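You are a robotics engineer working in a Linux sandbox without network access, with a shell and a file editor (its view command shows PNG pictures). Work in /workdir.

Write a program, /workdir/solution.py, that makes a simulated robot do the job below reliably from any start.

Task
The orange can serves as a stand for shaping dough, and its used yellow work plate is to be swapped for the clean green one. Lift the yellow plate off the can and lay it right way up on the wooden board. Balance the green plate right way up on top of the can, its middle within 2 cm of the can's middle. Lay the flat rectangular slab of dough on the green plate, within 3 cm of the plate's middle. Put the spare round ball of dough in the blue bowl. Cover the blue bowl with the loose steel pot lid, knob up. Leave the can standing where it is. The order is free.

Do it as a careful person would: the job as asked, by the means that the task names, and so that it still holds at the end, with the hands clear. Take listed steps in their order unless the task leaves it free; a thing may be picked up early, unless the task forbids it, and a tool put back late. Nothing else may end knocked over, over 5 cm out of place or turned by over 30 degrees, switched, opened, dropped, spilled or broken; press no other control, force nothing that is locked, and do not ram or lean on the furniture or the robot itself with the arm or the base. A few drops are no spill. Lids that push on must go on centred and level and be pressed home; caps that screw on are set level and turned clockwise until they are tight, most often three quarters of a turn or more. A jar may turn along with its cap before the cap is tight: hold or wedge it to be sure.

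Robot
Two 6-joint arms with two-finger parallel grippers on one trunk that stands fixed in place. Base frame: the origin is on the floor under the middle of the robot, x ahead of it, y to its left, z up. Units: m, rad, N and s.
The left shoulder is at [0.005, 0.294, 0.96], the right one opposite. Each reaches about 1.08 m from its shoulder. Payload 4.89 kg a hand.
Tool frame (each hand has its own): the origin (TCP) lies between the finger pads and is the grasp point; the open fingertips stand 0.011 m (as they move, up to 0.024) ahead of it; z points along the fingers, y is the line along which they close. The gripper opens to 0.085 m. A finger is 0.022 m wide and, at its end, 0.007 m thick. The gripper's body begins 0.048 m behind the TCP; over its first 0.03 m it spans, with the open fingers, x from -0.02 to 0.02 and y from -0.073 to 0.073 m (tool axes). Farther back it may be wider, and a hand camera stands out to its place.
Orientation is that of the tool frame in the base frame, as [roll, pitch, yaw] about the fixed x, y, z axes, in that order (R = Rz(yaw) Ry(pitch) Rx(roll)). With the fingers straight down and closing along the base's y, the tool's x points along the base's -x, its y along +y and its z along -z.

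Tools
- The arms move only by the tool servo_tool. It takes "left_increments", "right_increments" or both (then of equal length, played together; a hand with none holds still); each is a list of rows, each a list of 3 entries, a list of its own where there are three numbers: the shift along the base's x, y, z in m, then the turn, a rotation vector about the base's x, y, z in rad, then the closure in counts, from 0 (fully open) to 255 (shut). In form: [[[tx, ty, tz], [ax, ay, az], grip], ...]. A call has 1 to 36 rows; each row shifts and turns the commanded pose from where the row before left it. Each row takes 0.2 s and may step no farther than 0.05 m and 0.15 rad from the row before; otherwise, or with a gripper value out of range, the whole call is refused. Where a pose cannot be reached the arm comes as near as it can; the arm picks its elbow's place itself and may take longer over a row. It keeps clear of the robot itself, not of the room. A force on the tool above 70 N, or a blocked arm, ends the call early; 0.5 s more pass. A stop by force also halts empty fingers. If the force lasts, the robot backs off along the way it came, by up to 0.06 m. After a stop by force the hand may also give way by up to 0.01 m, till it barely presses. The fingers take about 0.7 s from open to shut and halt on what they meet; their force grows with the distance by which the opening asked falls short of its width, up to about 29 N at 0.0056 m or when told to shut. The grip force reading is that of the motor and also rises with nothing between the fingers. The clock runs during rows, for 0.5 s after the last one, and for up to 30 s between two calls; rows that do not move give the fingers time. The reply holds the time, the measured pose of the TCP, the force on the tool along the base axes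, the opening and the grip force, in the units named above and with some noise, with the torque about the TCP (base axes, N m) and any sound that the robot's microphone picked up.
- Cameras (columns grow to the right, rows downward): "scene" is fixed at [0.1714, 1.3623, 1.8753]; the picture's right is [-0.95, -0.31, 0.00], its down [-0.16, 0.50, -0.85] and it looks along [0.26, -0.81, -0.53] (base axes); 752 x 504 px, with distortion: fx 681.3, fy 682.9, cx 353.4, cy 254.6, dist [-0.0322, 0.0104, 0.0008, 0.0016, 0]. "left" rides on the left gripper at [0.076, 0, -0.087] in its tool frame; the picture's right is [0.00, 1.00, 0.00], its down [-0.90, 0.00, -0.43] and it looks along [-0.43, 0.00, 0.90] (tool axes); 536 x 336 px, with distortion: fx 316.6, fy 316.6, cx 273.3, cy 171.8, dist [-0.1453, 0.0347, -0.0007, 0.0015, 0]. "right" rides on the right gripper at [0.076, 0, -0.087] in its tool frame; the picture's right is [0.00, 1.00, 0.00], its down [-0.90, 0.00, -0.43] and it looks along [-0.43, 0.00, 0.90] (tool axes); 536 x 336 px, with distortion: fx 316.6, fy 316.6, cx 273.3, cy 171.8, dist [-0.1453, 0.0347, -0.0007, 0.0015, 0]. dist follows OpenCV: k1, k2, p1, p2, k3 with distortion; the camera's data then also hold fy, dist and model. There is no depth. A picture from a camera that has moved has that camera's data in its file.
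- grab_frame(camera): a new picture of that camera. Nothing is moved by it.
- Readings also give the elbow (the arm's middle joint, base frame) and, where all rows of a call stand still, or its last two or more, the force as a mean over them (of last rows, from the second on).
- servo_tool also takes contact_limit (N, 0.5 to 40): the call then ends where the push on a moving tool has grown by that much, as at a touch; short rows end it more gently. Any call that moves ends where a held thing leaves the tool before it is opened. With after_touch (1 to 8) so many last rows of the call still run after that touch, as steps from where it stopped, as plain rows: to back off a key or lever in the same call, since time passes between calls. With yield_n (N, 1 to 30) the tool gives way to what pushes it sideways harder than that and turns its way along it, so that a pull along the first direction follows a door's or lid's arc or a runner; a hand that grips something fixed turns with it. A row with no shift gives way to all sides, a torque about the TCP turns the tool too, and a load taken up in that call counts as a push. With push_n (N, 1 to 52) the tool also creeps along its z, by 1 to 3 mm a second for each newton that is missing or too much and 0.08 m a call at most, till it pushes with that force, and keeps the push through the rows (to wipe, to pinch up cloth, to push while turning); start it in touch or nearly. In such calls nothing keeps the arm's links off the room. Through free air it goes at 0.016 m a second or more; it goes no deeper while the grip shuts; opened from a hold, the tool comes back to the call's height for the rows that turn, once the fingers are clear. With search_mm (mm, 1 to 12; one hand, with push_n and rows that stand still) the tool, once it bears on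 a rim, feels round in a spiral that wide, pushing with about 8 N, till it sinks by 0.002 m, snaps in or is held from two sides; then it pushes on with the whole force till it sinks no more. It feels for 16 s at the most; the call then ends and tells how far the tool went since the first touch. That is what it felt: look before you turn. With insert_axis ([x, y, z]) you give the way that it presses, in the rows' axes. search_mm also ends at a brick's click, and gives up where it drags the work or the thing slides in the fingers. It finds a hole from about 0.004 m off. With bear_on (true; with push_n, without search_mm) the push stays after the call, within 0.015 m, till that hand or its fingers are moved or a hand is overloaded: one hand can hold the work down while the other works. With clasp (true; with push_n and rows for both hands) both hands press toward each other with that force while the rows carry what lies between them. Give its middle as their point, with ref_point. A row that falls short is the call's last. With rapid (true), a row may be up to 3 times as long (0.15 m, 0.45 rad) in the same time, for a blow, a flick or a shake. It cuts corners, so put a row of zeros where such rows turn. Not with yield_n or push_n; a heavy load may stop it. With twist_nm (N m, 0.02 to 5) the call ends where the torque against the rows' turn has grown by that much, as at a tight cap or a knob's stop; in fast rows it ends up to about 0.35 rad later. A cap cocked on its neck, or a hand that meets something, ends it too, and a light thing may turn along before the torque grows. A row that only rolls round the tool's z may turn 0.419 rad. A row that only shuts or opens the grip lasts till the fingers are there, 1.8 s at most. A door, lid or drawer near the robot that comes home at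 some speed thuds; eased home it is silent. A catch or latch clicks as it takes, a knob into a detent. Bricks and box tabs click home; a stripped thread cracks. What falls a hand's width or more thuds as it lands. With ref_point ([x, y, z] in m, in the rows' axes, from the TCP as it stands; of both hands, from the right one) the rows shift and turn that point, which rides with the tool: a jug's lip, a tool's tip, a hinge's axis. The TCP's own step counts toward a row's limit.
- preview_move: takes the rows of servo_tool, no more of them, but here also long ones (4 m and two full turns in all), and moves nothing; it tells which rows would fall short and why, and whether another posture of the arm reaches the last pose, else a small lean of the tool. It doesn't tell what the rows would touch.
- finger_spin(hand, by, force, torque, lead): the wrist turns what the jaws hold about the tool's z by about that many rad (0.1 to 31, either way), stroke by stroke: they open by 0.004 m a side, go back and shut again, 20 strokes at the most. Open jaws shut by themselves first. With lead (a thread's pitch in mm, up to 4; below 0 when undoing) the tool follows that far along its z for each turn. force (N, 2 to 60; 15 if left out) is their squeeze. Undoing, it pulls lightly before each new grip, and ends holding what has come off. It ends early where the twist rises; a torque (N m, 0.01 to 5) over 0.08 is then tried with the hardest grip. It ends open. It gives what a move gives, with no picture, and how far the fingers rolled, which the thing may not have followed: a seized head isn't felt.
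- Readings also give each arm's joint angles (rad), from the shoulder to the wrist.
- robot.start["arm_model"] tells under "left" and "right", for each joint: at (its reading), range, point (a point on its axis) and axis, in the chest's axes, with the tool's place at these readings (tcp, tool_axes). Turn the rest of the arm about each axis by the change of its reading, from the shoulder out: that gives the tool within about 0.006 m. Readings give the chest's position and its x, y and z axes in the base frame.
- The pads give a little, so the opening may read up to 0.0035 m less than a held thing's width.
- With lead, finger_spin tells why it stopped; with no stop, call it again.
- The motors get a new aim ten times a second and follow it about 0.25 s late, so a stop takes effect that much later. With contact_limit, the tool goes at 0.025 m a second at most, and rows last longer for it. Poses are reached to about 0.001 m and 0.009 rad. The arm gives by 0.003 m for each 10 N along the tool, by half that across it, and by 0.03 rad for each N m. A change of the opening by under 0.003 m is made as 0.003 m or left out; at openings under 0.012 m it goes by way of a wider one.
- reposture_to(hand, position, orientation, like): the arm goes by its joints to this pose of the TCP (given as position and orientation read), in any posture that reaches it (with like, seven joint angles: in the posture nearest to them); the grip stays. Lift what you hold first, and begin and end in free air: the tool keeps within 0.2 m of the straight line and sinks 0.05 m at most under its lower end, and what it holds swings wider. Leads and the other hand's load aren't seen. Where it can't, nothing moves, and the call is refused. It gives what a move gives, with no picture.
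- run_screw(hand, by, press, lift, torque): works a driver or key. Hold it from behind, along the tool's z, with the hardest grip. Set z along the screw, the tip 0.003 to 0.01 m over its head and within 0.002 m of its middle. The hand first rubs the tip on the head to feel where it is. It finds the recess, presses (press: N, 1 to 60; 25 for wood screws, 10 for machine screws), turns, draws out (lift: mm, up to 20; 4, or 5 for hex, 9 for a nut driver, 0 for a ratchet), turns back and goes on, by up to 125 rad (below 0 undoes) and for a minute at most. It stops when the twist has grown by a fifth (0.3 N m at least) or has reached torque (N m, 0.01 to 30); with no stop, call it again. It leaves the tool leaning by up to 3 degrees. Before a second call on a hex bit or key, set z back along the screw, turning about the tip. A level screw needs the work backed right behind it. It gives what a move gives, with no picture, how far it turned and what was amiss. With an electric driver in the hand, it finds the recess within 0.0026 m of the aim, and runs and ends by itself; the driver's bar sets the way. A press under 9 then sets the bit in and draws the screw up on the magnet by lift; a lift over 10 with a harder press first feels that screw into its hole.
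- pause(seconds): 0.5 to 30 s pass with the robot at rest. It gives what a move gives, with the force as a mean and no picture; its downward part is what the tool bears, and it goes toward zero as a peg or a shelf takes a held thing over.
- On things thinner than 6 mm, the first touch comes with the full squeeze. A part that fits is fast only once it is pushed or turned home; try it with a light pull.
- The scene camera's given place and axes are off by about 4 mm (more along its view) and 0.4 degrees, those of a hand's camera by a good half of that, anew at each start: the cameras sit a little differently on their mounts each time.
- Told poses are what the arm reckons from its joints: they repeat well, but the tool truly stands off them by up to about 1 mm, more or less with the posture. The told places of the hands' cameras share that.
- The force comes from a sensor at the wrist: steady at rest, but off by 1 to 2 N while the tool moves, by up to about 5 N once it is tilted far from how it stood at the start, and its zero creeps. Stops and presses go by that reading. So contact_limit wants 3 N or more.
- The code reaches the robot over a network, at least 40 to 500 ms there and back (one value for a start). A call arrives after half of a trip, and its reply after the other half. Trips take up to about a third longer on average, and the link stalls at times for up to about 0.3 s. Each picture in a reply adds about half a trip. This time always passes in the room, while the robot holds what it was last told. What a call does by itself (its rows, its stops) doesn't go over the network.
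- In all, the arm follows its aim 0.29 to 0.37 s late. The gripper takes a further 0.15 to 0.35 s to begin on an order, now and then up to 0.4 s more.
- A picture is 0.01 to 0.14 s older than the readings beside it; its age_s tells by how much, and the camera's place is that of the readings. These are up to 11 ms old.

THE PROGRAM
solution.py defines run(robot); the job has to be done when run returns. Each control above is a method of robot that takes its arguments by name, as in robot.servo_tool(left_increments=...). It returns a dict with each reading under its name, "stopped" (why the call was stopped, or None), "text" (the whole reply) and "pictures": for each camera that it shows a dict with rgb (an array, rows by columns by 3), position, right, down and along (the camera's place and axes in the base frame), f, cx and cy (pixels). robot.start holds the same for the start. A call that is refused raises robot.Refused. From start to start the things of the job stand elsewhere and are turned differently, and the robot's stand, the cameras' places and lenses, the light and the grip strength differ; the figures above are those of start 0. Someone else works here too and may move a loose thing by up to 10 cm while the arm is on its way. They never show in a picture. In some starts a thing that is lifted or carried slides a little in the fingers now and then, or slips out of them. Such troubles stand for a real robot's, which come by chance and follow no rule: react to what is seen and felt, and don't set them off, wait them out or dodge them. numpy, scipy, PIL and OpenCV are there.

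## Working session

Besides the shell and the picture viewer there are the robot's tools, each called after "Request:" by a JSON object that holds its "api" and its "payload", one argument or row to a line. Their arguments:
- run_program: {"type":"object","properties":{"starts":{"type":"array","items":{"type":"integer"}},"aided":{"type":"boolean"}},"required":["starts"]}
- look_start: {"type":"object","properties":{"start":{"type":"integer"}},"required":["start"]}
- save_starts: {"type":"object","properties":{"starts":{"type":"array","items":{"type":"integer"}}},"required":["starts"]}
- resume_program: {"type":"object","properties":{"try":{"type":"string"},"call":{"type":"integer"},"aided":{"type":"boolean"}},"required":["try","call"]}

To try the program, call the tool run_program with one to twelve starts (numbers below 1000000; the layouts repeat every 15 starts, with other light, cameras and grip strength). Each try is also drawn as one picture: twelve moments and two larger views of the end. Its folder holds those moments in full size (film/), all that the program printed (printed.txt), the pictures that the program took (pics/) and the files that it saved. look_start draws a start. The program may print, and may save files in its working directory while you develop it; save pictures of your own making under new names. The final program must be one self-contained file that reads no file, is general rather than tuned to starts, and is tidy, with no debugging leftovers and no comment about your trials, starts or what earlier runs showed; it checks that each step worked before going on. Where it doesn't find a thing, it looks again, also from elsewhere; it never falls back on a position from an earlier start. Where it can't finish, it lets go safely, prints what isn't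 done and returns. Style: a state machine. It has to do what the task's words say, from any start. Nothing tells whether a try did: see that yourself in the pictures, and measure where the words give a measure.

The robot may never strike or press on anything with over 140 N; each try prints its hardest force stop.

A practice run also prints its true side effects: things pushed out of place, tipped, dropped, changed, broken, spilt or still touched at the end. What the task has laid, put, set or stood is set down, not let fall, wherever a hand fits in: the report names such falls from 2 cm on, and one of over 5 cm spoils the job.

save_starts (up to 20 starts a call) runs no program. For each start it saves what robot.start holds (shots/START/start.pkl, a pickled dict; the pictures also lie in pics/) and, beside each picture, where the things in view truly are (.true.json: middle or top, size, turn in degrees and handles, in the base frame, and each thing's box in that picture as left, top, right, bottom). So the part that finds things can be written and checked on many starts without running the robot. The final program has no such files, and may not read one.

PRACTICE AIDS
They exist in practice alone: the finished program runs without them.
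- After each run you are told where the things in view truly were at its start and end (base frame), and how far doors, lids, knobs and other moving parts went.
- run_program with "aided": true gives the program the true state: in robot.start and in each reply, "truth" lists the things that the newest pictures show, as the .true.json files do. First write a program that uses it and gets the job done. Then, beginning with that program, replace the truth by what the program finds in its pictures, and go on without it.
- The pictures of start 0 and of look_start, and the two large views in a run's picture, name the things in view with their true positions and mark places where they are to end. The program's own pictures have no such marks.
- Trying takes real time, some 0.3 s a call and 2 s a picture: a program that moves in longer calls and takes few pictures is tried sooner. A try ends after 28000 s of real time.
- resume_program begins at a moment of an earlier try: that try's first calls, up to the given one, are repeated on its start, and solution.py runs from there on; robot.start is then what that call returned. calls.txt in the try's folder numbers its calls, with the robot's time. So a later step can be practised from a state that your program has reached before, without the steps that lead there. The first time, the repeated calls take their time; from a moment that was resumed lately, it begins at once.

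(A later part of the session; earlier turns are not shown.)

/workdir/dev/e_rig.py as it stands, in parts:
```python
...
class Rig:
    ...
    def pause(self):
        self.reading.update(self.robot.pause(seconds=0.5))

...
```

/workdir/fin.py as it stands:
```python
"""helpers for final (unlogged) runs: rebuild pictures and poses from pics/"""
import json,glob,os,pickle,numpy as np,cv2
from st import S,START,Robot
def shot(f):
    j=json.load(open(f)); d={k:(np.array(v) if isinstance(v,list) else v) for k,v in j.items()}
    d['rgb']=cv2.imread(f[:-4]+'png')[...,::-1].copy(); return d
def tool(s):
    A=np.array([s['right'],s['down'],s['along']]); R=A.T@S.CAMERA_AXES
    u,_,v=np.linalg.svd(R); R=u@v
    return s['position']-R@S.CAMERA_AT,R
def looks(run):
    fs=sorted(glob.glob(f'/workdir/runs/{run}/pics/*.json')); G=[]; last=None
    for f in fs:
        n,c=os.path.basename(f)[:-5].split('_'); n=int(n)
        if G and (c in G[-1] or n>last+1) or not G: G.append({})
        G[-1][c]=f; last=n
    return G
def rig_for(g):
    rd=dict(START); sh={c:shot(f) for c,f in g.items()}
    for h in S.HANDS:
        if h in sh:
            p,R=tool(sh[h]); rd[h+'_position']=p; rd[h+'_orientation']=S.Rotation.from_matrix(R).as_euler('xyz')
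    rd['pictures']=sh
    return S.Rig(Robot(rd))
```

Request:
{"api": "run_program", "payload": {
  "starts": [401,406,413,414,415,416,417,418,419,420,421,426],
  "aided": false
}}

```text
start 401: the program ran to its end; ended at 320 s after 190 calls; force stops 0; side effects: none; picture: runs/037_start401/film.png
truly, at the start (base frame, m): fruit plate middle [0.68, 0.03, 1.026], turned -90.0 degrees; wooden board middle [0.579, 0.252, 0.908], turned 85.0 degrees; bread plate middle [0.65, -0.2, 0.964], turned -90.0 degrees; peach can middle [0.68, 0.03, 0.957], turned -90.0 degrees; dough slab middle [0.758, -0.073, 0.909], turned -97.0 degrees; dough ball middle [0.857, -0.077, 0.917], turned -91.0 degrees; soup bowl middle [0.65, -0.2, 0.931], turned -90.0 degrees; pot lid middle [0.845, 0.09, 0.922], turned -90.0 degrees; silicone pot grip middle [0.45, -0.493, 1.051], turned -90.0 degrees
truly, at the end (base frame, m): fruit plate middle [0.582, 0.254, 0.927], turned -17.0 degrees; wooden board middle [0.579, 0.252, 0.908], turned 85.0 degrees; bread plate middle [0.682, 0.027, 1.026], turned -86.0 degrees; peach can middle [0.68, 0.03, 0.957], turned -90.0 degrees; dough slab middle [0.681, 0.026, 1.033], turned -138.0 degrees; soup bowl middle [0.65, -0.2, 0.931], turned -90.0 degrees; pot lid middle [0.652, -0.199, 0.984], turned -160.0 degrees; oven function knob middle [0.491, -0.528, 1.18], turned to 0.0 degrees (shut 0.0, open 120.0); silicone pot grip middle [0.45, -0.493, 1.051], turned -90.0 degrees; strainer middle [0.7, -0.373, 1.291], turned -90.0 degrees; silicone pot grip middle [0.45, -0.576, 1.051], turned -90.0 degrees
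truly, parts that move: oven function knob turns from 0 (shut) to 120 (open) degrees: 0 at the start, 0 to 0 on the way, 0 at the end; front right gas knob turns from 0 (shut) to 180 (open) degrees: 0 at the start, 0 to 0 on the way, 0 at the end; utensil unit top drawer slides from 0 (shut) to 430 (open) mm: 0 at the start, 0 to 0 on the way, 0 at the end; microwave door turns from 0 (shut) to 100 (open) degrees: 0 at the start, 0 to 0 on the way, 0 at the end; oven door turns from 0 (shut) to 88 (open) degrees: -0 at the start, -0 to -0 on the way, -0 at the end; utensil unit second drawer slides from 0 (shut) to 430 (open) mm: 0 at the start, 0 to 0 on the way, 0 at the end; kettle whistle turns from 0 (shut) to 70 (open) degrees: -0 at the start, -0 to -0 on the way, -0 at the end

start 406: the program ran to its end; ended at 336 s after 186 calls; force stops 0; side effects: none; picture: runs/037_start406/film.png
truly, at the start (base frame, m): fruit plate middle [0.68, 0.03, 1.026], turned -90.0 degrees; wooden board middle [0.635, 0.242, 0.908], turned -82.0 degrees; bread plate middle [0.65, -0.2, 0.964], turned -90.0 degrees; peach can middle [0.68, 0.03, 0.957], turned -90.0 degrees; dough slab middle [0.728, -0.066, 0.909], turned -166.0 degrees; dough ball middle [0.857, -0.077, 0.917], turned -91.0 degrees; soup bowl middle [0.65, -0.2, 0.931], turned -90.0 degrees; pot lid middle [0.845, 0.09, 0.922], turned -90.0 degrees; silicone pot grip middle [0.45, -0.492, 1.051], turned -90.0 degrees; spatula middle [0.933, 0.236, 1.039], turned -126.0 degrees; microwave door middle [0.428, -0.636, 1.391], turned to 0.0 degrees (shut 0.0, open 100.0); spatula middle [0.942, 0.296, 1.027], turned -141.0 degrees
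truly, at the end (base frame, m): fruit plate middle [0.637, 0.242, 0.927], turned -75.0 degrees; wooden board middle [0.635, 0.242, 0.908], turned -82.0 degrees; bread plate middle [0.679, 0.031, 1.026], turned -67.0 degrees; peach can middle [0.68, 0.03, 0.957], turned -90.0 degrees; dough slab middle [0.678, 0.033, 1.033], turned -96.0 degrees; soup bowl middle [0.651, -0.198, 0.931], turned -89.0 degrees; pot lid middle [0.652, -0.198, 0.984], turned -122.0 degrees; oven function knob middle [0.491, -0.527, 1.18], turned to 0.0 degrees (shut 0.0, open 120.0); silicone pot grip middle [0.45, -0.492, 1.051], turned -90.0 degrees; strainer middle [0.7, -0.373, 1.291], turned -90.0 degrees; silicone pot grip middle [0.45, -0.575, 1.051], turned -90.0 degrees
truly, parts that move: microwave door turns from 0 (shut) to 100 (open) degrees: 0 at the start, 0 to 0 on the way, 0 at the end; oven function knob turns from 0 (shut) to 120 (open) degrees: 0 at the start, 0 to 0 on the way, 0 at the end; utensil unit top drawer slides from 0 (shut) to 430 (open) mm: 0 at the start, 0 to 0 on the way, 0 at the end; front right gas knob turns from 0 (shut) to 180 (open) degrees: 0 at the start, 0 to 0 on the way, 0 at the end; utensil unit second drawer slides from 0 (shut) to 430 (open) mm: 0 at the start, 0 to 0 on the way, 0 at the end

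start 413: the program ran to its end; ended at 299 s after 204 calls; force stops 0; side effects: none; picture: runs/037_start413/film.png
truly, at the start (base frame, m): fruit plate middle [0.73, -0.02, 1.026], turned -90.0 degrees; wooden board middle [0.71, 0.2, 0.908], turned 0.0 degrees; bread plate middle [0.7, -0.25, 0.964], turned -90.0 degrees; peach can middle [0.73, -0.02, 0.957], turned -90.0 degrees; dough slab middle [0.861, -0.278, 0.909], turned 92.0 degrees; dough ball middle [0.907, -0.127, 0.917], turned -91.0 degrees; soup bowl middle [0.7, -0.25, 0.931], turned -90.0 degrees; pot lid middle [0.895, 0.04, 0.922], turned -90.0 degrees; silicone pot grip middle [0.5, -0.542, 1.051], turned -90.0 degrees; strainer middle [0.75, -0.423, 1.291], turned -90.0 degrees
truly, at the end (base frame, m): fruit plate middle [0.707, 0.202, 0.927], turned -62.0 degrees; wooden board middle [0.707, 0.204, 0.908], turned 1.0 degrees; bread plate middle [0.731, -0.02, 1.026], turned -51.0 degrees; peach can middle [0.73, -0.02, 0.957], turned -90.0 degrees; dough slab middle [0.732, -0.019, 1.033], turned 119.0 degrees; soup bowl middle [0.7, -0.25, 0.931], turned -90.0 degrees; pot lid middle [0.702, -0.249, 0.984], turned -100.0 degrees; silicone pot grip middle [0.5, -0.542, 1.051], turned -90.0 degrees; oven function knob middle [0.541, -0.577, 1.18], turned to 0.0 degrees (shut 0.0, open 120.0)
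truly, parts that move: oven function knob turns from 0 (shut) to 120 (open) degrees: 0 at the start, 0 to 0 on the way, 0 at the end; utensil unit top drawer slides from 0 (shut) to 430 (open) mm: 0 at the start, 0 to 0 on the way, 0 at the end; kettle whistle turns from 0 (shut) to 70 (open) degrees: -0 at the start, -0 to -0 on the way, -0 at the end; front right gas knob turns from 0 (shut) to 180 (open) degrees: 0 at the start, 0 to 0 on the way, 0 at the end; utensil unit second drawer slides from 0 (shut) to 430 (open) mm: 0 at the start, 0 to 0 on the way, 0 at the end

start 414: the program ran to its end; ended at 325 s after 185 calls; force stops 0; side effects: none; picture: runs/037_start414/film.png
truly, at the start (base frame, m): fruit plate middle [0.68, -0.07, 1.026], turned -90.0 degrees; wooden board middle [0.66, 0.15, 0.908], turned 0.0 degrees; bread plate middle [0.65, -0.3, 0.964], turned -90.0 degrees; peach can middle [0.68, -0.07, 0.957], turned -90.0 degrees; dough slab middle [0.73, -0.175, 0.909], turned -1.0 degrees; dough ball middle [0.857, -0.177, 0.917], turned -91.0 degrees; soup bowl middle [0.65, -0.3, 0.931], turned -90.0 degrees; pot lid middle [0.845, -0.01, 0.922], turned -90.0 degrees; strainer middle [0.7, -0.473, 1.291], turned -90.0 degrees; silicone pot grip middle [0.45, -0.592, 1.051], turned -90.0 degrees; silicone pot grip middle [0.45, -0.676, 1.051], turned -90.0 degrees
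truly, at the end (base frame, m): fruit plate middle [0.661, 0.151, 0.927], turned -47.0 degrees; wooden board middle [0.66, 0.15, 0.908], turned 0.0 degrees; bread plate middle [0.681, -0.069, 1.026], turned -80.0 degrees; peach can middle [0.68, -0.07, 0.957], turned -90.0 degrees; dough slab middle [0.679, -0.068, 1.033], turned 63.0 degrees; soup bowl middle [0.652, -0.301, 0.931], turned -90.0 degrees; pot lid middle [0.654, -0.3, 0.984], turned -98.0 degrees; strainer middle [0.7, -0.473, 1.291], turned -90.0 degrees; silicone pot grip middle [0.45, -0.592, 1.051], turned -90.0 degrees; oven function knob middle [0.491, -0.628, 1.18], turned to 0.0 degrees (shut 0.0, open 120.0)
truly, parts that move: oven function knob turns from 0 (shut) to 120 (open) degrees: 0 at the start, 0 to 0 on the way, 0 at the end; utensil unit top drawer slides from 0 (shut) to 430 (open) mm: 0 at the start, 0 to 0 on the way, 0 at the end; kettle whistle turns from 0 (shut) to 70 (open) degrees: -0 at the start, -0 to -0 on the way, -0 at the end; oven door turns from 0 (shut) to 88 (open) degrees: -0 at the start, -0 to -0 on the way, -0 at the end; utensil unit second drawer slides from 0 (shut) to 430 (open) mm: 0 at the start, 0 to 0 on the way, 0 at the end

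start 415: the program ran to its end; ended at 311 s after 205 calls; force stops 0; side effects: dough ball broken; picture: runs/037_start415/film.png
truly, at the start (base frame, m): fruit plate middle [0.63, -0.02, 1.026], turned -90.0 degrees; wooden board middle [0.576, 0.246, 0.908], turned 177.0 degrees; bread plate middle [0.6, -0.25, 0.964], turned -90.0 degrees; peach can middle [0.63, -0.02, 0.957], turned -90.0 degrees; dough slab middle [0.735, -0.216, 0.909], turned -158.0 degrees; dough ball middle [0.807, -0.127, 0.917], turned -91.0 degrees; soup bowl middle [0.6, -0.25, 0.931], turned -90.0 degrees; pot lid middle [0.795, 0.04, 0.922], turned -90.0 degrees; strainer middle [0.65, -0.423, 1.291], turned -90.0 degrees; silicone pot grip middle [0.4, -0.543, 1.051], turned -90.0 degrees; silicone pot grip middle [0.4, -0.626, 1.051], turned -90.0 degrees; microwave door middle [0.378, -0.686, 1.391], turned to 0.0 degrees (shut 0.0, open 100.0)
truly, at the end (base frame, m): fruit plate middle [0.577, 0.255, 0.927], turned -60.0 degrees; wooden board middle [0.576, 0.246, 0.908], turned 177.0 degrees; bread plate middle [0.631, -0.02, 1.026], turned -81.0 degrees; peach can middle [0.63, -0.02, 0.957], turned -90.0 degrees; dough slab middle [0.631, -0.021, 1.033], turned -82.0 degrees; soup bowl middle [0.6, -0.25, 0.931], turned -90.0 degrees; pot lid middle [0.601, -0.251, 0.984], turned 175.0 degrees; strainer middle [0.65, -0.423, 1.291], turned -90.0 degrees; oven function knob middle [0.441, -0.578, 1.18], turned to 0.0 degrees (shut 0.0, open 120.0); silicone pot grip middle [0.4, -0.543, 1.051], turned -90.0 degrees
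truly, parts that move: microwave door turns from 0 (shut) to 100 (open) degrees: 0 at the start, 0 to 0 on the way, 0 at the end; oven function knob turns from 0 (shut) to 120 (open) degrees: 0 at the start, 0 to 0 on the way, 0 at the end; utensil unit top drawer slides from 0 (shut) to 430 (open) mm: 0 at the start, 0 to 0 on the way, 0 at the end; front right gas knob turns from 0 (shut) to 180 (open) degrees: 0 at the start, 0 to 0 on the way, 0 at the end; kettle whistle turns from 0 (shut) to 70 (open) degrees: -0 at the start, -0 to -0 on the way, -0 at the end; oven door turns from 0 (shut) to 88 (open) degrees: -0 at the start, -0 to -0 on the way, -0 at the end; utensil unit second drawer slides from 0 (shut) to 430 (open) mm: 0 at the start, 0 to 0 on the way, 0 at the end

start 416: the program ran to its end; ended at 311 s after 195 calls; force stops 0; side effects: none; picture: runs/037_start416/film.png
truly, at the start (base frame, m): fruit plate middle [0.68, 0.03, 1.026], turned -90.0 degrees; wooden board middle [0.579, 0.252, 0.908], turned 86.0 degrees; bread plate middle [0.65, -0.2, 0.964], turned -90.0 degrees; peach can middle [0.68, 0.03, 0.957], turned -90.0 degrees; dough slab middle [0.758, -0.073, 0.909], turned -97.0 degrees; dough ball middle [0.857, -0.077, 0.917], turned -91.0 degrees; soup bowl middle [0.65, -0.2, 0.931], turned -90.0 degrees; pot lid middle [0.845, 0.09, 0.922], turned -90.0 degrees; silicone pot grip middle [0.45, -0.492, 1.051], turned -90.0 degrees; strainer middle [0.7, -0.373, 1.291], turned -90.0 degrees; silicone pot grip middle [0.45, -0.575, 1.051], turned -90.0 degrees
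truly, at the end (base frame, m): fruit plate middle [0.577, 0.262, 0.927], turned -103.0 degrees; wooden board middle [0.579, 0.252, 0.908], turned 86.0 degrees; bread plate middle [0.683, 0.026, 1.026], turned -86.0 degrees; peach can middle [0.68, 0.03, 0.957], turned -90.0 degrees; dough slab middle [0.683, 0.025, 1.033], turned -100.0 degrees; soup bowl middle [0.65, -0.2, 0.931], turned -90.0 degrees; pot lid middle [0.649, -0.2, 0.984], turned -111.0 degrees; oven function knob middle [0.491, -0.527, 1.18], turned to 0.0 degrees (shut 0.0, open 120.0); silicone pot grip middle [0.45, -0.492, 1.051], turned -90.0 degrees; strainer middle [0.7, -0.373, 1.291], turned -90.0 degrees; silicone pot grip middle [0.45, -0.575, 1.051], turned -90.0 degrees
truly, parts that move: oven function knob turns from 0 (shut) to 120 (open) degrees: 0 at the start, 0 to 0 on the way, 0 at the end; utensil unit top drawer slides from 0 (shut) to 430 (open) mm: 0 at the start, 0 to 0 on the way, 0 at the end; front right gas knob turns from 0 (shut) to 180 (open) degrees: 0 at the start, 0 to 0 on the way, 0 at the end; back right gas knob turns from 0 (shut) to 180 (open) degrees: 0 at the start, 0 to 0 on the way, 0 at the end; oven door turns from 0 (shut) to 88 (open) degrees: -0 at the start, -0 to -0 on the way, -0 at the end; utensil unit second drawer slides from 0 (shut) to 430 (open) mm: 0 at the start, 0 to 0 on the way, 0 at the end

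start 417: the program ran to its end; ended at 290 s after 172 calls; force stops 0; side effects: none; picture: runs/037_start417/film.png
truly, at the start (base frame, m): fruit plate middle [0.58, 0.08, 1.026], turned -90.0 degrees; wooden board middle [0.505, 0.281, 0.908], turned -174.0 degrees; bread plate middle [0.55, -0.15, 0.964], turned -90.0 degrees; peach can middle [0.58, 0.08, 0.957], turned -90.0 degrees; dough slab middle [0.662, -0.277, 0.909], turned 79.0 degrees; dough ball middle [0.757, -0.027, 0.917], turned -91.0 degrees; soup bowl middle [0.55, -0.15, 0.931], turned -90.0 degrees; pot lid middle [0.745, 0.14, 0.922], turned -90.0 degrees; strainer middle [0.6, -0.323, 1.291], turned -90.0 degrees; silicone pot grip middle [0.35, -0.442, 1.051], turned -90.0 degrees; spatula middle [0.833, 0.286, 1.039], turned -126.0 degrees; silicone pot grip middle [0.35, -0.525, 1.051], turned -90.0 degrees
truly, at the end (base frame, m): fruit plate middle [0.505, 0.28, 0.927], turned -69.0 degrees; wooden board middle [0.505, 0.281, 0.908], turned -174.0 degrees; bread plate middle [0.581, 0.082, 1.026], turned -72.0 degrees; peach can middle [0.58, 0.08, 0.957], turned -90.0 degrees; dough slab middle [0.581, 0.081, 1.033], turned 45.0 degrees; soup bowl middle [0.55, -0.15, 0.931], turned -91.0 degrees; pot lid middle [0.553, -0.148, 0.984], turned -119.0 degrees; strainer middle [0.6, -0.323, 1.291], turned -90.0 degrees; oven function knob middle [0.391, -0.477, 1.18], turned to 0.0 degrees (shut 0.0, open 120.0); silicone pot grip middle [0.35, -0.442, 1.051], turned -90.0 degrees; silicone pot grip middle [0.35, -0.525, 1.051], turned -90.0 degrees; microwave door middle [0.328, -0.586, 1.391], turned to 0.0 degrees (shut 0.0, open 100.0)
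truly, parts that move: microwave door turns from 0 (shut) to 100 (open) degrees: 0 at the start, 0 to 0 on the way, 0 at the end; oven function knob turns from 0 (shut) to 120 (open) degrees: 0 at the start, 0 to 0 on the way, 0 at the end; utensil unit top drawer slides from 0 (shut) to 430 (open) mm: 0 at the start, 0 to 0 on the way, 0 at the end; front right gas knob turns from 0 (shut) to 180 (open) degrees: 0 at the start, 0 to 0 on the way, 0 at the end; utensil unit second drawer slides from 0 (shut) to 430 (open) mm: 0 at the start, 0 to 0 on the way, 0 at the end

start 418: the program ran to its end; ended at 363 s after 195 calls; force stops 0; side effects: none; picture: runs/037_start418/film.png
truly, at the start (base frame, m): fruit plate middle [0.68, 0.03, 1.026], turned -90.0 degrees; wooden board middle [0.597, 0.214, 0.908], turned -1.0 degrees; bread plate middle [0.65, -0.2, 0.964], turned -90.0 degrees; peach can middle [0.68, 0.03, 0.957], turned -90.0 degrees; dough slab middle [0.694, -0.335, 0.909], turned 20.0 degrees; dough ball middle [0.857, -0.077, 0.917], turned -91.0 degrees; soup bowl middle [0.65, -0.2, 0.931], turned -90.0 degrees; pot lid middle [0.845, 0.09, 0.922], turned -90.0 degrees; silicone pot grip middle [0.45, -0.493, 1.051], turned -90.0 degrees; strainer middle [0.7, -0.373, 1.291], turned -90.0 degrees
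truly, at the end (base frame, m): fruit plate middle [0.596, 0.215, 0.927], turned -6.0 degrees; wooden board middle [0.597, 0.214, 0.908], turned -1.0 degrees; bread plate middle [0.68, 0.03, 1.026], turned -75.0 degrees; peach can middle [0.68, 0.03, 0.957], turned -90.0 degrees; dough slab middle [0.68, 0.03, 1.033], turned -67.0 degrees; soup bowl middle [0.65, -0.2, 0.931], turned -90.0 degrees; pot lid middle [0.653, -0.2, 0.984], turned -153.0 degrees; oven function knob middle [0.491, -0.528, 1.18], turned to 0.0 degrees (shut 0.0, open 120.0); silicone pot grip middle [0.45, -0.493, 1.051], turned -90.0 degrees; strainer middle [0.7, -0.373, 1.291], turned -90.0 degrees; silicone pot grip middle [0.45, -0.576, 1.051], turned -90.0 degrees
truly, parts that move: oven function knob turns from 0 (shut) to 120 (open) degrees: 0 at the start, 0 to 0 on the way, 0 at the end; utensil unit top drawer slides from 0 (shut) to 430 (open) mm: 0 at the start, 0 to 0 on the way, 0 at the end; utensil unit second drawer slides from 0 (shut) to 430 (open) mm: 0 at the start, 0 to 0 on the way, 0 at the end; kettle whistle turns from 0 (shut) to 70 (open) degrees: -0 at the start, -0 to -0 on the way, -0 at the end

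start 419: the program ran to its end; ended at 328 s after 189 calls; force stops 0; side effects: none; picture: runs/037_start419/film.png
truly, at the start (base frame, m): fruit plate middle [0.68, -0.02, 1.026], turned -90.0 degrees; wooden board middle [0.598, 0.185, 0.908], turned 93.0 degrees; bread plate middle [0.65, -0.25, 0.964], turned -90.0 degrees; peach can middle [0.68, -0.02, 0.957], turned -90.0 degrees; dough slab middle [0.778, -0.156, 0.909], turned 178.0 degrees; dough ball middle [0.857, -0.127, 0.917], turned -91.0 degrees; soup bowl middle [0.65, -0.25, 0.931], turned -90.0 degrees; pot lid middle [0.845, 0.04, 0.922], turned -90.0 degrees; silicone pot grip middle [0.45, -0.543, 1.051], turned -90.0 degrees; silicone pot grip middle [0.45, -0.626, 1.051], turned -90.0 degrees
truly, at the end (base frame, m): fruit plate middle [0.598, 0.186, 0.927], turned -39.0 degrees; wooden board middle [0.598, 0.185, 0.908], turned 93.0 degrees; bread plate middle [0.68, -0.02, 1.026], turned -87.0 degrees; peach can middle [0.68, -0.02, 0.957], turned -90.0 degrees; dough slab middle [0.679, -0.02, 1.033], turned -173.0 degrees; soup bowl middle [0.65, -0.25, 0.931], turned -90.0 degrees; pot lid middle [0.65, -0.251, 0.984], turned -104.0 degrees; oven function knob middle [0.491, -0.578, 1.18], turned to 0.0 degrees (shut 0.0, open 120.0); silicone pot grip middle [0.45, -0.543, 1.051], turned -90.0 degrees; strainer middle [0.7, -0.423, 1.291], turned -90.0 degrees
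truly, parts that move: oven function knob turns from 0 (shut) to 120 (open) degrees: 0 at the start, 0 to 0 on the way, 0 at the end; front right gas knob turns from 0 (shut) to 180 (open) degrees: 0 at the start, 0 to 0 on the way, 0 at the end; utensil unit top drawer slides from 0 (shut) to 430 (open) mm: 0 at the start, 0 to 0 on the way, 0 at the end; oven door turns from 0 (shut) to 88 (open) degrees: -0 at the start, -0 to -0 on the way, -0 at the end; utensil unit second drawer slides from 0 (shut) to 430 (open) mm: 0 at the start, 0 to 0 on the way, 0 at the end; kettle whistle turns from 0 (shut) to 70 (open) degrees: -0 at the start, -0 to -0 on the way, -0 at the end

start 420: the program ran to its end; ended at 334 s after 196 calls; force stops 0; side effects: dough slab broken; picture: runs/037_start420/film.png
truly, at the start (base frame, m): fruit plate middle [0.63, 0.03, 1.026], turned -90.0 degrees; wooden board middle [0.561, 0.227, 0.908], turned -95.0 degrees; bread plate middle [0.6, -0.2, 0.964], turned -90.0 degrees; peach can middle [0.63, 0.03, 0.957], turned -90.0 degrees; dough slab middle [0.753, -0.23, 0.909], turned 95.0 degrees; dough ball middle [0.807, -0.077, 0.917], turned -91.0 degrees; soup bowl middle [0.6, -0.2, 0.931], turned -90.0 degrees; pot lid middle [0.795, 0.09, 0.922], turned -90.0 degrees; strainer middle [0.65, -0.373, 1.291], turned -90.0 degrees; silicone pot grip middle [0.4, -0.493, 1.051], turned -90.0 degrees; tea strainer middle [0.82, -0.385, 1.279], turned -90.0 degrees
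truly, at the end (base frame, m): fruit plate middle [0.56, 0.226, 0.927], turned -65.0 degrees; wooden board middle [0.561, 0.227, 0.908], turned -95.0 degrees; bread plate middle [0.63, 0.029, 1.026], turned -82.0 degrees; peach can middle [0.63, 0.03, 0.957], turned -90.0 degrees; dough slab middle [0.629, 0.027, 1.033], turned -8.0 degrees; soup bowl middle [0.6, -0.2, 0.931], turned -90.0 degrees; pot lid middle [0.604, -0.199, 0.984], turned -114.0 degrees; oven function knob middle [0.441, -0.528, 1.18], turned to 0.0 degrees (shut 0.0, open 120.0); strainer middle [0.65, -0.373, 1.291], turned -90.0 degrees; silicone pot grip middle [0.4, -0.493, 1.051], turned -90.0 degrees; silicone pot grip middle [0.4, -0.576, 1.051], turned -90.0 degrees
truly, parts that move: oven function knob turns from 0 (shut) to 120 (open) degrees: 0 at the start, 0 to 0 on the way, 0 at the end; kettle whistle turns from 0 (shut) to 70 (open) degrees: -0 at the start, -0 to -0 on the way, -0 at the end; front right gas knob turns from 0 (shut) to 180 (open) degrees: 0 at the start, 0 to 0 on the way, 0 at the end; back right gas knob turns from 0 (shut) to 180 (open) degrees: 0 at the start, 0 to 0 on the way, 0 at the end; utensil unit top drawer slides from 0 (shut) to 430 (open) mm: 0 at the start, 0 to 0 on the way, 0 at the end; oven door turns from 0 (shut) to 88 (open) degrees: -0 at the start, -0 to -0 on the way, -0 at the end; utensil unit second drawer slides from 0 (shut) to 430 (open) mm: 0 at the start, 0 to 0 on the way, 0 at the end

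start 421: the program ran to its end; ended at 427 s after 228 calls; force stops 0; side effects: none; picture: runs/037_start421/film.png
truly, at the start (base frame, m): fruit plate middle [0.68, 0.03, 1.026], turned -90.0 degrees; wooden board middle [0.635, 0.242, 0.908], turned -82.0 degrees; bread plate middle [0.65, -0.2, 0.964], turned -90.0 degrees; peach can middle [0.68, 0.03, 0.957], turned -90.0 degrees; dough slab middle [0.728, -0.066, 0.909], turned -166.0 degrees; dough ball middle [0.857, -0.077, 0.917], turned -91.0 degrees; soup bowl middle [0.65, -0.2, 0.931], turned -90.0 degrees; pot lid middle [0.845, 0.09, 0.922], turned -90.0 degrees; silicone pot grip middle [0.45, -0.493, 1.051], turned -90.0 degrees; oven function knob middle [0.491, -0.528, 1.18], turned to 0.0 degrees (shut 0.0, open 120.0); strainer middle [0.7, -0.373, 1.291], turned -90.0 degrees; silicone pot grip middle [0.45, -0.576, 1.051], turned -90.0 degrees
truly, at the end (base frame, m): fruit plate middle [0.637, 0.244, 0.927], turned -111.0 degrees; wooden board middle [0.635, 0.242, 0.908], turned -82.0 degrees; bread plate middle [0.68, 0.031, 1.026], turned -85.0 degrees; peach can middle [0.68, 0.03, 0.957], turned -90.0 degrees; dough slab middle [0.679, 0.03, 1.033], turned -107.0 degrees; soup bowl middle [0.65, -0.2, 0.931], turned -90.0 degrees; pot lid middle [0.653, -0.199, 0.984], turned -117.0 degrees; oven function knob middle [0.491, -0.528, 1.18], turned to 0.0 degrees (shut 0.0, open 120.0); silicone pot grip middle [0.45, -0.493, 1.051], turned -90.0 degrees; strainer middle [0.7, -0.373, 1.291], turned -90.0 degrees; silicone pot grip middle [0.45, -0.576, 1.051], turned -90.0 degrees
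truly, parts that move: oven function knob turns from 0 (shut) to 120 (open) degrees: 0 at the start, 0 to 0 on the way, 0 at the end; utensil unit top drawer slides from 0 (shut) to 430 (open) mm: 0 at the start, 0 to 0 on the way, 0 at the end; front right gas knob turns from 0 (shut) to 180 (open) degrees: 0 at the start, 0 to 0 on the way, 0 at the end; kettle whistle turns from 0 (shut) to 70 (open) degrees: -0 at the start, -0 to -0 on the way, -0 at the end; back right gas knob turns from 0 (shut) to 180 (open) degrees: 0 at the start, 0 to 0 on the way, 0 at the end; oven door turns from 0 (shut) to 88 (open) degrees: -0 at the start, -0 to -0 on the way, -0 at the end; utensil unit second drawer slides from 0 (shut) to 430 (open) mm: 0 at the start, 0 to 0 on the way, 0 at the end
Setback in reach: stopped in row 30 (right hand): the arm was blocked (forearm on something outside); the commanded pose is now the measured one

start 426: the program ran to its end; ended at 281 s after 192 calls; force stops 0; side effects: none; picture: runs/037_start426/film.png
truly, at the start (base frame, m): fruit plate middle [0.73, 0.03, 1.026], turned -90.0 degrees; wooden board middle [0.71, 0.25, 0.908], turned 0.0 degrees; bread plate middle [0.7, -0.2, 0.964], turned -90.0 degrees; peach can middle [0.73, 0.03, 0.957], turned -90.0 degrees; dough slab middle [0.694, -0.078, 0.909], turned 175.0 degrees; dough ball middle [0.907, -0.077, 0.917], turned -91.0 degrees; soup bowl middle [0.7, -0.2, 0.931], turned -90.0 degrees; pot lid middle [0.895, 0.09, 0.922], turned -90.0 degrees; silicone pot grip middle [0.5, -0.493, 1.051], turned -90.0 degrees; strainer middle [0.75, -0.373, 1.291], turned -90.0 degrees; tea strainer middle [0.92, -0.385, 1.279], turned -90.0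 degrees
truly, at the end (base frame, m): fruit plate middle [0.709, 0.25, 0.927], turned -50.0 degrees; wooden board middle [0.71, 0.25, 0.908], turned 0.0 degrees; bread plate middle [0.729, 0.03, 1.026], turned -64.0 degrees; peach can middle [0.73, 0.03, 0.957], turned -90.0 degrees; dough slab middle [0.731, 0.029, 1.033], turned -172.0 degrees; soup bowl middle [0.7, -0.2, 0.931], turned -90.0 degrees; pot lid middle [0.702, -0.202, 0.984], turned -108.0 degrees; oven function knob middle [0.541, -0.528, 1.18], turned to 0.0 degrees (shut 0.0, open 120.0); silicone pot grip middle [0.5, -0.493, 1.051], turned -90.0 degrees; strainer middle [0.75, -0.373, 1.291], turned -90.0 degrees
truly, parts that move: oven function knob turns from 0 (shut) to 120 (open) degrees: 0 at the start, 0 to 0 on the way, 0 at the end; utensil unit top drawer slides from 0 (shut) to 430 (open) mm: 0 at the start, 0 to 0 on the way, 0 at the end; utensil unit second drawer slides from 0 (shut) to 430 (open) mm: 0 at the start, 0 to 0 on the way, 0 at the end; kettle whistle turns from 0 (shut) to 70 (open) degrees: -0 at the start, -0 to -0 on the way, -0 at the end
```

```bash
cd /workdir; cat > seq.py <<'E'
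from fin import *
import sys
run=sys.argv[1]; t0,t1=map(float,sys.argv[2:4])
calls=[l.split() for l in open(f'runs/{run}/calls.txt')]
fs=sorted(glob.glob(f'runs/{run}/pics/*.json')); gr=[c for c in calls if c[3]=='grab_frame']
pic={c[0]:f for f,c in zip(fs[-len(gr):],gr)}
o=''; last={}
for c in calls:
    if not t0<=float(c[1])<=t1: continue
    if c[0] in pic:
        f=pic[c[0]]; cam=os.path.basename(f)[:-5]
        if 'scene' in f: o+=' [scene]'; continue
        p,R=tool(shot(f)); h=cam[4:]
        if h not in last or np.linalg.norm(last[h]-p)>0.002: o+=f'\n{c[0]} {c[1]}s {cam} {p.round(3)} y{R[:,1].round(2)} z{R[:,2].round(2)}'
        last[h]=p
    else: o+=f' {c[3][0].upper()}{c[0]}'
print(o)
E
python3 seq.py 037_start415 170 260; python3 seq.py 037_start420 80 200; grep -h 'squeeze' runs/03[45]*/log.txt | awk '{print ($2>0.047?"ball":"slab"), $2,$3,$4}' | sort | tr '\n' ';'
```

```text
 S104
105 171.8s 123_left [ 0.631 -0.027  1.05 ] y[-0.99 -0.13 -0.  ] z[-0.05  0.37 -0.93]
106 172.0s 124_right [ 0.344 -0.208  1.268] y[-0.37  0.93  0.  ] z[ 0.51  0.2  -0.84] S107 S108
109 175.7s 128_left [ 0.635 -0.046  1.097] y[-0.99 -0.13 -0.  ] z[-0.05  0.37 -0.93] S111
112 183.8s 132_left [ 0.776 -0.101  1.087] y[-0.82 -0.57 -0.06] z[ 0.17 -0.14 -0.97] S114
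115 188.7s 135_left [ 0.795 -0.107  0.969] y[-0.87 -0.5  -0.01] z[ 0.2  -0.32 -0.93] S117 S118
119 192.9s 139_left [ 0.804 -0.124  0.923] y[-0.87 -0.5   0.  ] z[ 0.19 -0.33 -0.92] S121 P122 P123 P124 P125 S126 S127 P128 P129 P130 P131 S132 S133 P134 P135 P136 P137 S138
139 215.9s 161_left [ 0.804 -0.124  0.941] y[-0.87 -0.5  -0.  ] z[ 0.19 -0.34 -0.92] S141
142 221.5s 165_left [ 0.774 -0.116  1.075] y[-0.9  -0.44 -0.  ] z[ 0.17 -0.33 -0.93] S144
145 224.8s 168_left [ 0.68  -0.137  1.107] y[-0.98  0.2   0.  ] z[-0.05 -0.22 -0.97] S147
148 228.2s 171_left [ 0.585 -0.155  1.138] y[-0.66  0.75 -0.  ] z[-0.06 -0.06 -1.  ] S150
151 231.7s 174_left [ 0.549 -0.189  1.107] y[-0.38  0.93  0.  ] z[ 0.    0.01 -1.  ] S153
154 234.7s 178_left [ 0.602 -0.251  0.971] y[-0.5   0.87 -0.  ] z[-0. -0. -1.] S156 S157
158 240.3s 182_left [ 0.602 -0.251  0.94 ] y[-0.5   0.87 -0.  ] z[ 0. -0. -1.] S160 S161
162 244.3s 186_left [ 0.602 -0.251  0.99 ] y[-0.5   0.87 -0.  ] z[ 0. -0. -1.] S164
165 253.3s 190_left [0.776 0.005 1.086] y[ 0.96 -0.26  0.06] z[ 0.12  0.2  -0.97]
 S39 S40 S41
42 99.4s 053_left [ 0.486 -0.28   0.992] y[0.32 0.21 0.93] z[ 0.76  0.52 -0.38]
43 99.6s 054_right [ 0.339 -0.198  1.27 ] y[-0.46  0.89  0.  ] z[ 0.5   0.26 -0.83] S44 S45
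46 103.6s 057_left [ 0.526 -0.252  0.974] y[0.32 0.22 0.92] z[ 0.76  0.52 -0.39] S48 S49
50 107.4s 062_left [ 0.526 -0.253  0.993] y[0.32 0.22 0.92] z[ 0.76  0.52 -0.39] S52
53 115.7s 066_left [ 0.523 -0.162  1.04 ] y[0.39 0.04 0.92] z[ 0.91  0.16 -0.39] S55
56 119.0s 069_left [ 0.493 -0.029  1.065] y[ 0.41 -0.1   0.91] z[ 0.91 -0.04 -0.41] S58
59 123.7s 073_left [ 0.564 -0.03   1.064] y[0.35 0.21 0.91] z[ 0.68  0.61 -0.4 ] S61 S62
63 127.7s 077_left [ 0.563 -0.032  1.038] y[0.35 0.21 0.91] z[ 0.68  0.61 -0.4 ] S65 S66
67 131.9s 082_left [ 0.528 -0.063  1.059] y[0.35 0.21 0.91] z[ 0.68  0.62 -0.4 ] S69 S70
71 142.9s 087_left [ 0.695 -0.21   1.08 ] y[-0.34 -0.94 -0.  ] z[ 0.34 -0.12 -0.93] S73
74 151.8s 091_left [ 0.751 -0.206  0.972] y[ 1.    0.09 -0.01] z[ 0.03 -0.38 -0.92] S76 S77
78 156.0s 095_left [ 0.753 -0.225  0.927] y[ 1.    0.08 -0.  ] z[ 0.03 -0.38 -0.92] S80 P81 P82 P83 P84 S85 S86 P87 P88 P89 P90 S91
92 172.5s 111_left [ 0.753 -0.225  0.945] y[ 1.    0.08 -0.  ] z[ 0.03 -0.38 -0.92] S94
95 175.6s 114_left [ 0.704 -0.225  1.072] y[ 1.    0.08 -0.  ] z[ 0.03 -0.38 -0.92] S97
98 179.3s 118_left [ 0.678 -0.158  1.1  ] y[ 0.92 -0.39  0.  ] z[-0.15 -0.36 -0.92] S100
101 182.9s 121_left [ 0.656 -0.062  1.092] y[ 0.48 -0.88 -0.01] z[-0.34 -0.18 -0.92] S103
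104 186.9s 124_left [0.636 0.025 1.076] y[-0.13 -0.99  0.01] z[-0.39  0.05 -0.92] S106 S107
108 190.9s 129_left [0.636 0.026 1.049] y[-0.13 -0.99  0.  ] z[-0.4   0.05 -0.91] S110 S111
112 195.1s 133_left [0.656 0.023 1.095] y[-0.13 -0.99  0.  ] z[-0.4   0.05 -0.91]
ball 0.0471 0.0472 3.6;ball 0.0475 0.048 1.4;ball 0.048 0.0489 2.4;ball 0.0481 0.049 3.1;ball 0.0482 0.0493 2.8;ball 0.0485 0.0492 0.9;ball 0.0486 0.0502 2.4;ball 0.0486 0.0576 2.0;ball 0.0487 0.0495 2.3;ball 0.0489 0.0496 3.5;ball 0.049 0.0496 3.0;ball 0.049 0.05 2.7;ball 0.0492 0.0497 2.8;ball 0.0492 0.05 2.4;ball 0.0504 0.0499 1.6;ball 0.0504 0.0504 2.1;ball 0.0504 0.0507 2.0;ball 0.0504 0.0508 1.2;ball 0.0504 0.0508 1.4;ball 0.0504 0.0508 1.8;ball 0.0504 0.0508 1.8;ball 0.0504 0.0511 1.6;ball 0.0504 0.0511 2.0;ball 0.0504 0.0511 2.0;ball 0.0504 0.0511 2.2;ball 0.0504 0.0512 1.0;ball 0.0504 0.0513 1.6;ball 0.0504 0.0513 1.7;ball 0.0504 0.0513 2.3;ball 0.0504 0.0516 2.6;ball 0.0504 0.0517 2.2;ball 0.0504 0.0517 2.4;ball 0.0712 0.0696 3.2;ball 0.0712 0.0704 3.8;ball 0.0712 0.0718 2.0;slab 0.0429 0.0424 3.0;slab 0.0445 0.0441 2.6;slab 0.0445 0.0448 1.5;slab 0.0445 0.0448 1.8;slab 0.0445 0.0448 2.4;slab 0.0445 0.0449 2.8;slab 0.0445 0.0451 2.0;slab 0.0445 0.0451 2.1;slab 0.0445 0.0451 2.6;slab 0.0445 0.0451 2.8;slab 0.0445 0.0452 2.2;slab 0.0445 0.0452 2.3;slab 0.0445 0.0452 2.6;slab 0.0445 0.0452 3.3;slab 0.0445 0.0454 2.7;slab 0.0445 0.0455 2.6;slab 0.0445 0.0456 2.8;slab 0.0453 0.0461 2.2;slab 0.0455 0.0461 2.4;
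```

View /workdir/runs/037_start421/film.png

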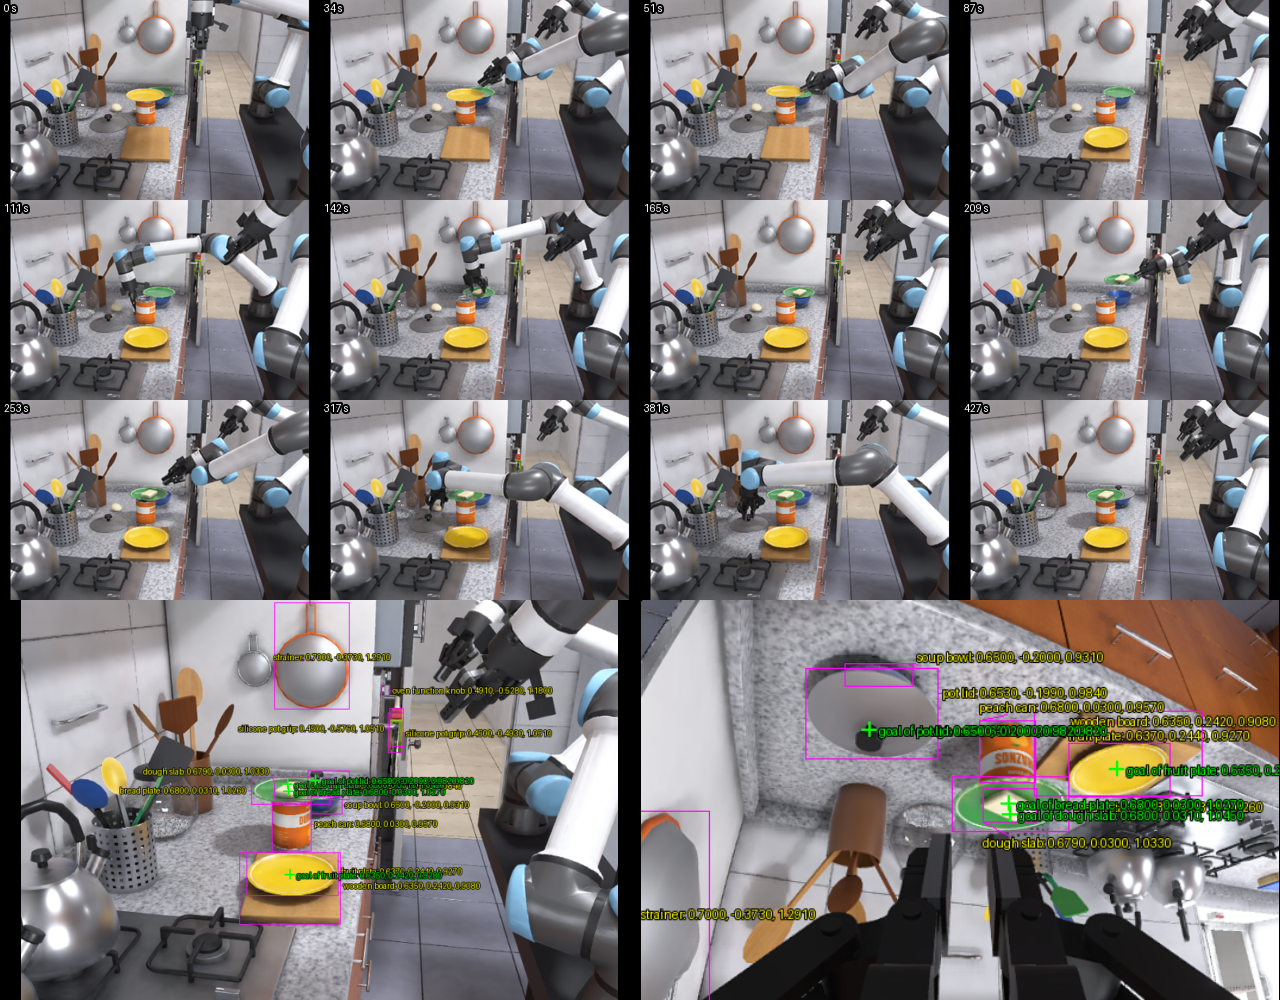

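```bash
cd /workdir && cat > solution.py <<'E'
import numpy as np
def run(robot):
    s=robot.start
    print('start',s['time'],s['left_grip_width'],s['left_finger_force'],s['left_wrist_force'],'| right',s['right_grip_width'],s['right_finger_force'])
    o=[]
    for _ in range(8):
        r=robot.pause(seconds=0.5); o.append((r['left_grip_width'],r['left_finger_force']))
    print(o)
E
```

```text
(no output)
```

Request:
{"api": "resume_program", "payload": {
  "try": "037_start420",
  "call": 80
}}

```text
start 420: the program ran to its end; ended at 168 s after 8 calls; force stops 0; side effects: dough slab broken; dough slab is still touched; picture: runs/038_start420/film.png
truly, at the start (base frame, m): fruit plate middle [0.63, 0.03, 1.026], turned -90.0 degrees; wooden board middle [0.561, 0.227, 0.908], turned -95.0 degrees; bread plate middle [0.6, -0.2, 0.964], turned -90.0 degrees; peach can middle [0.63, 0.03, 0.957], turned -90.0 degrees; dough slab middle [0.753, -0.23, 0.909], turned 95.0 degrees; dough ball middle [0.807, -0.077, 0.917], turned -91.0 degrees; soup bowl middle [0.6, -0.2, 0.931], turned -90.0 degrees; pot lid middle [0.795, 0.09, 0.922], turned -90.0 degrees; strainer middle [0.65, -0.373, 1.291], turned -90.0 degrees; silicone pot grip middle [0.4, -0.493, 1.051], turned -90.0 degrees; tea strainer middle [0.82, -0.385, 1.279], turned -90.0 degrees
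truly, at the end (base frame, m): fruit plate middle [0.56, 0.226, 0.927], turned -65.0 degrees; wooden board middle [0.561, 0.227, 0.908], turned -95.0 degrees; bread plate middle [0.63, 0.029, 1.026], turned -82.0 degrees; peach can middle [0.63, 0.03, 0.957], turned -90.0 degrees; dough slab middle [0.753, -0.23, 0.909], turned 95.0 degrees; dough ball middle [0.807, -0.077, 0.917], turned -91.0 degrees; soup bowl middle [0.6, -0.2, 0.931], turned -90.0 degrees; pot lid middle [0.795, 0.09, 0.922], turned -90.0 degrees; spoon crock middle [0.945, -0.15, 0.975], turned -90.0 degrees; wooden spoon middle [0.897, -0.148, 1.05], turned -162.0 degrees; utensil unit top drawer middle [0.694, -0.165, 0.719], slid to 0.0 (shut 0.0, open 0.43); wooden spatula middle [0.944, -0.086, 1.073], turned -154.0 degrees; wooden spoon middle [0.951, -0.223, 1.089], turned -147.0 degrees; salt jar middle [0.96, 0.015, 0.975], turned -90.0 degrees; wooden spoon middle [0.995, -0.145, 1.054], turned -153.0 degrees; salt jar lid middle [0.96, 0.015, 1.066], turned -90.0 degrees
truly, parts that move: kettle whistle turns from 0 (shut) to 70 (open) degrees: -0 at the start, -0 to -0 on the way, -0 at the end; front right gas knob turns from 0 (shut) to 180 (open) degrees: 0 at the start, 0 to 0 on the way, 0 at the end; utensil unit top drawer slides from 0 (shut) to 430 (open) mm: 0 at the start, 0 to 0 on the way, 0 at the end; oven door turns from 0 (shut) to 88 (open) degrees: -0 at the start, -0 to -0 on the way, -0 at the end
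start 158.7 0.0448 1.6 [-1.1, -0.8, -0.3] | right 0.0851 0.1
[(0.0445, 1.2), (0.0445, 1.5), (0.0445, 0.6), (0.0445, 0.9), (0.0445, 0.4), (0.0445, 0.7), (0.0445, 1.4), (0.0445, 0.9)]
```

Request:
{"api": "resume_program", "payload": {
  "try": "037_start420",
  "call": 86
}}

```text
start 420: the program ran to its end; ended at 175 s after 8 calls; force stops 0; side effects: dough slab broken; dough slab is still touched; picture: runs/039_start420/film.png
truly, at the start (base frame, m): fruit plate middle [0.63, 0.03, 1.026], turned -90.0 degrees; wooden board middle [0.561, 0.227, 0.908], turned -95.0 degrees; bread plate middle [0.6, -0.2, 0.964], turned -90.0 degrees; peach can middle [0.63, 0.03, 0.957], turned -90.0 degrees; dough slab middle [0.753, -0.23, 0.909], turned 95.0 degrees; dough ball middle [0.807, -0.077, 0.917], turned -91.0 degrees; soup bowl middle [0.6, -0.2, 0.931], turned -90.0 degrees; pot lid middle [0.795, 0.09, 0.922], turned -90.0 degrees; strainer middle [0.65, -0.373, 1.291], turned -90.0 degrees; silicone pot grip middle [0.4, -0.493, 1.051], turned -90.0 degrees; tea strainer middle [0.82, -0.385, 1.279], turned -90.0 degrees
truly, at the end (base frame, m): fruit plate middle [0.56, 0.226, 0.927], turned -65.0 degrees; wooden board middle [0.561, 0.227, 0.908], turned -95.0 degrees; bread plate middle [0.63, 0.029, 1.026], turned -82.0 degrees; peach can middle [0.63, 0.03, 0.957], turned -90.0 degrees; dough slab middle [0.753, -0.231, 0.909], turned 95.0 degrees; dough ball middle [0.807, -0.077, 0.917], turned -91.0 degrees; soup bowl middle [0.6, -0.2, 0.931], turned -90.0 degrees; pot lid middle [0.795, 0.09, 0.922], turned -90.0 degrees; spoon crock middle [0.945, -0.15, 0.975], turned -90.0 degrees; wooden spoon middle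 [0.897, -0.148, 1.05], turned -162.0 degrees; utensil unit top drawer middle [0.694, -0.165, 0.719], slid to 0.0 (shut 0.0, open 0.43); wooden spatula middle [0.944, -0.086, 1.073], turned -154.0 degrees; wooden spoon middle [0.951, -0.223, 1.089], turned -147.0 degrees; salt jar middle [0.96, 0.015, 0.975], turned -90.0 degrees; wooden spoon middle [0.995, -0.145, 1.054], turned -153.0 degrees; salt jar lid middle [0.96, 0.015, 1.066], turned -90.0 degrees
truly, parts that move: utensil unit top drawer slides from 0 (shut) to 430 (open) mm: 0 at the start, 0 to 0 on the way, 0 at the end
start 166.1 0.0403 3.1 [-1.0, -0.8, 1.3] | right 0.0851 0.1
[(0.0409, 3.1), (0.0403, 3.5), (0.0403, 2.6), (0.0403, 2.9), (0.0403, 2.4), (0.0403, 2.7), (0.0403, 3.4), (0.0403, 2.9)]
```

Request:
{"api": "resume_program", "payload": {
  "try": "037_start415",
  "call": 121
}}

```text
start 415: the program ran to its end; ended at 203 s after 8 calls; force stops 0; side effects: dough ball is still touched; picture: runs/040_start415/film.png
truly, at the start (base frame, m): fruit plate middle [0.63, -0.02, 1.026], turned -90.0 degrees; wooden board middle [0.576, 0.246, 0.908], turned 177.0 degrees; bread plate middle [0.6, -0.25, 0.964], turned -90.0 degrees; peach can middle [0.63, -0.02, 0.957], turned -90.0 degrees; dough slab middle [0.735, -0.216, 0.909], turned -158.0 degrees; dough ball middle [0.807, -0.127, 0.917], turned -91.0 degrees; soup bowl middle [0.6, -0.25, 0.931], turned -90.0 degrees; pot lid middle [0.795, 0.04, 0.922], turned -90.0 degrees; strainer middle [0.65, -0.423, 1.291], turned -90.0 degrees; silicone pot grip middle [0.4, -0.543, 1.051], turned -90.0 degrees; silicone pot grip middle [0.4, -0.626, 1.051], turned -90.0 degrees; microwave door middle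 [0.378, -0.686, 1.391], turned to 0.0 degrees (shut 0.0, open 100.0)
truly, at the end (base frame, m): fruit plate middle [0.577, 0.255, 0.927], turned -60.0 degrees; wooden board middle [0.576, 0.246, 0.908], turned 177.0 degrees; bread plate middle [0.631, -0.02, 1.026], turned -81.0 degrees; peach can middle [0.63, -0.02, 0.957], turned -90.0 degrees; dough slab middle [0.631, -0.021, 1.033], turned -82.0 degrees; dough ball middle [0.806, -0.128, 0.917], turned -91.0 degrees; soup bowl middle [0.6, -0.25, 0.931], turned -90.0 degrees; pot lid middle [0.795, 0.04, 0.922], turned -90.0 degrees; spoon crock middle [0.945, -0.2, 0.975], turned -90.0 degrees; salt jar middle [0.96, -0.035, 0.975], turned -90.0 degrees; wooden spoon middle [0.897, -0.198, 1.05], turned -162.0 degrees; salt jar lid middle [0.96, -0.035, 1.066], turned -90.0 degrees; wooden spatula middle [0.944, -0.136, 1.073], turned -154.0 degrees; utensil unit top drawer middle [0.694, -0.215, 0.719], slid to 0.0 (shut 0.0, open 0.43); wooden spoon middle [0.995, -0.195, 1.054], turned -153.0 degrees; wooden spoon middle [0.951, -0.273, 1.089], turned -147.0 degrees
truly, parts that move: microwave door turns from 0 (shut) to 100 (open) degrees: 0 at the start, 0 to 0 on the way, 0 at the end; utensil unit top drawer slides from 0 (shut) to 430 (open) mm: 0 at the start, 0 to 0 on the way, 0 at the end; front right gas knob turns from 0 (shut) to 180 (open) degrees: 0 at the start, 0 to 0 on the way, 0 at the end; kettle whistle turns from 0 (shut) to 70 (open) degrees: -0 at the start, -0 to -0 on the way, -0 at the end; oven door turns from 0 (shut) to 88 (open) degrees: -0 at the start, -0 to -0 on the way, -0 at the end
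start 194.7 0.0512 2.4 [-1.1, 0.1, 2.8] | right 0.0853 0.1
[(0.0512, 1.4), (0.0512, 1.6), (0.0512, 2.4), (0.0512, 1.8), (0.0512, 1.6), (0.0512, 1.9), (0.0512, 1.2), (0.0512, 2.0)]
```

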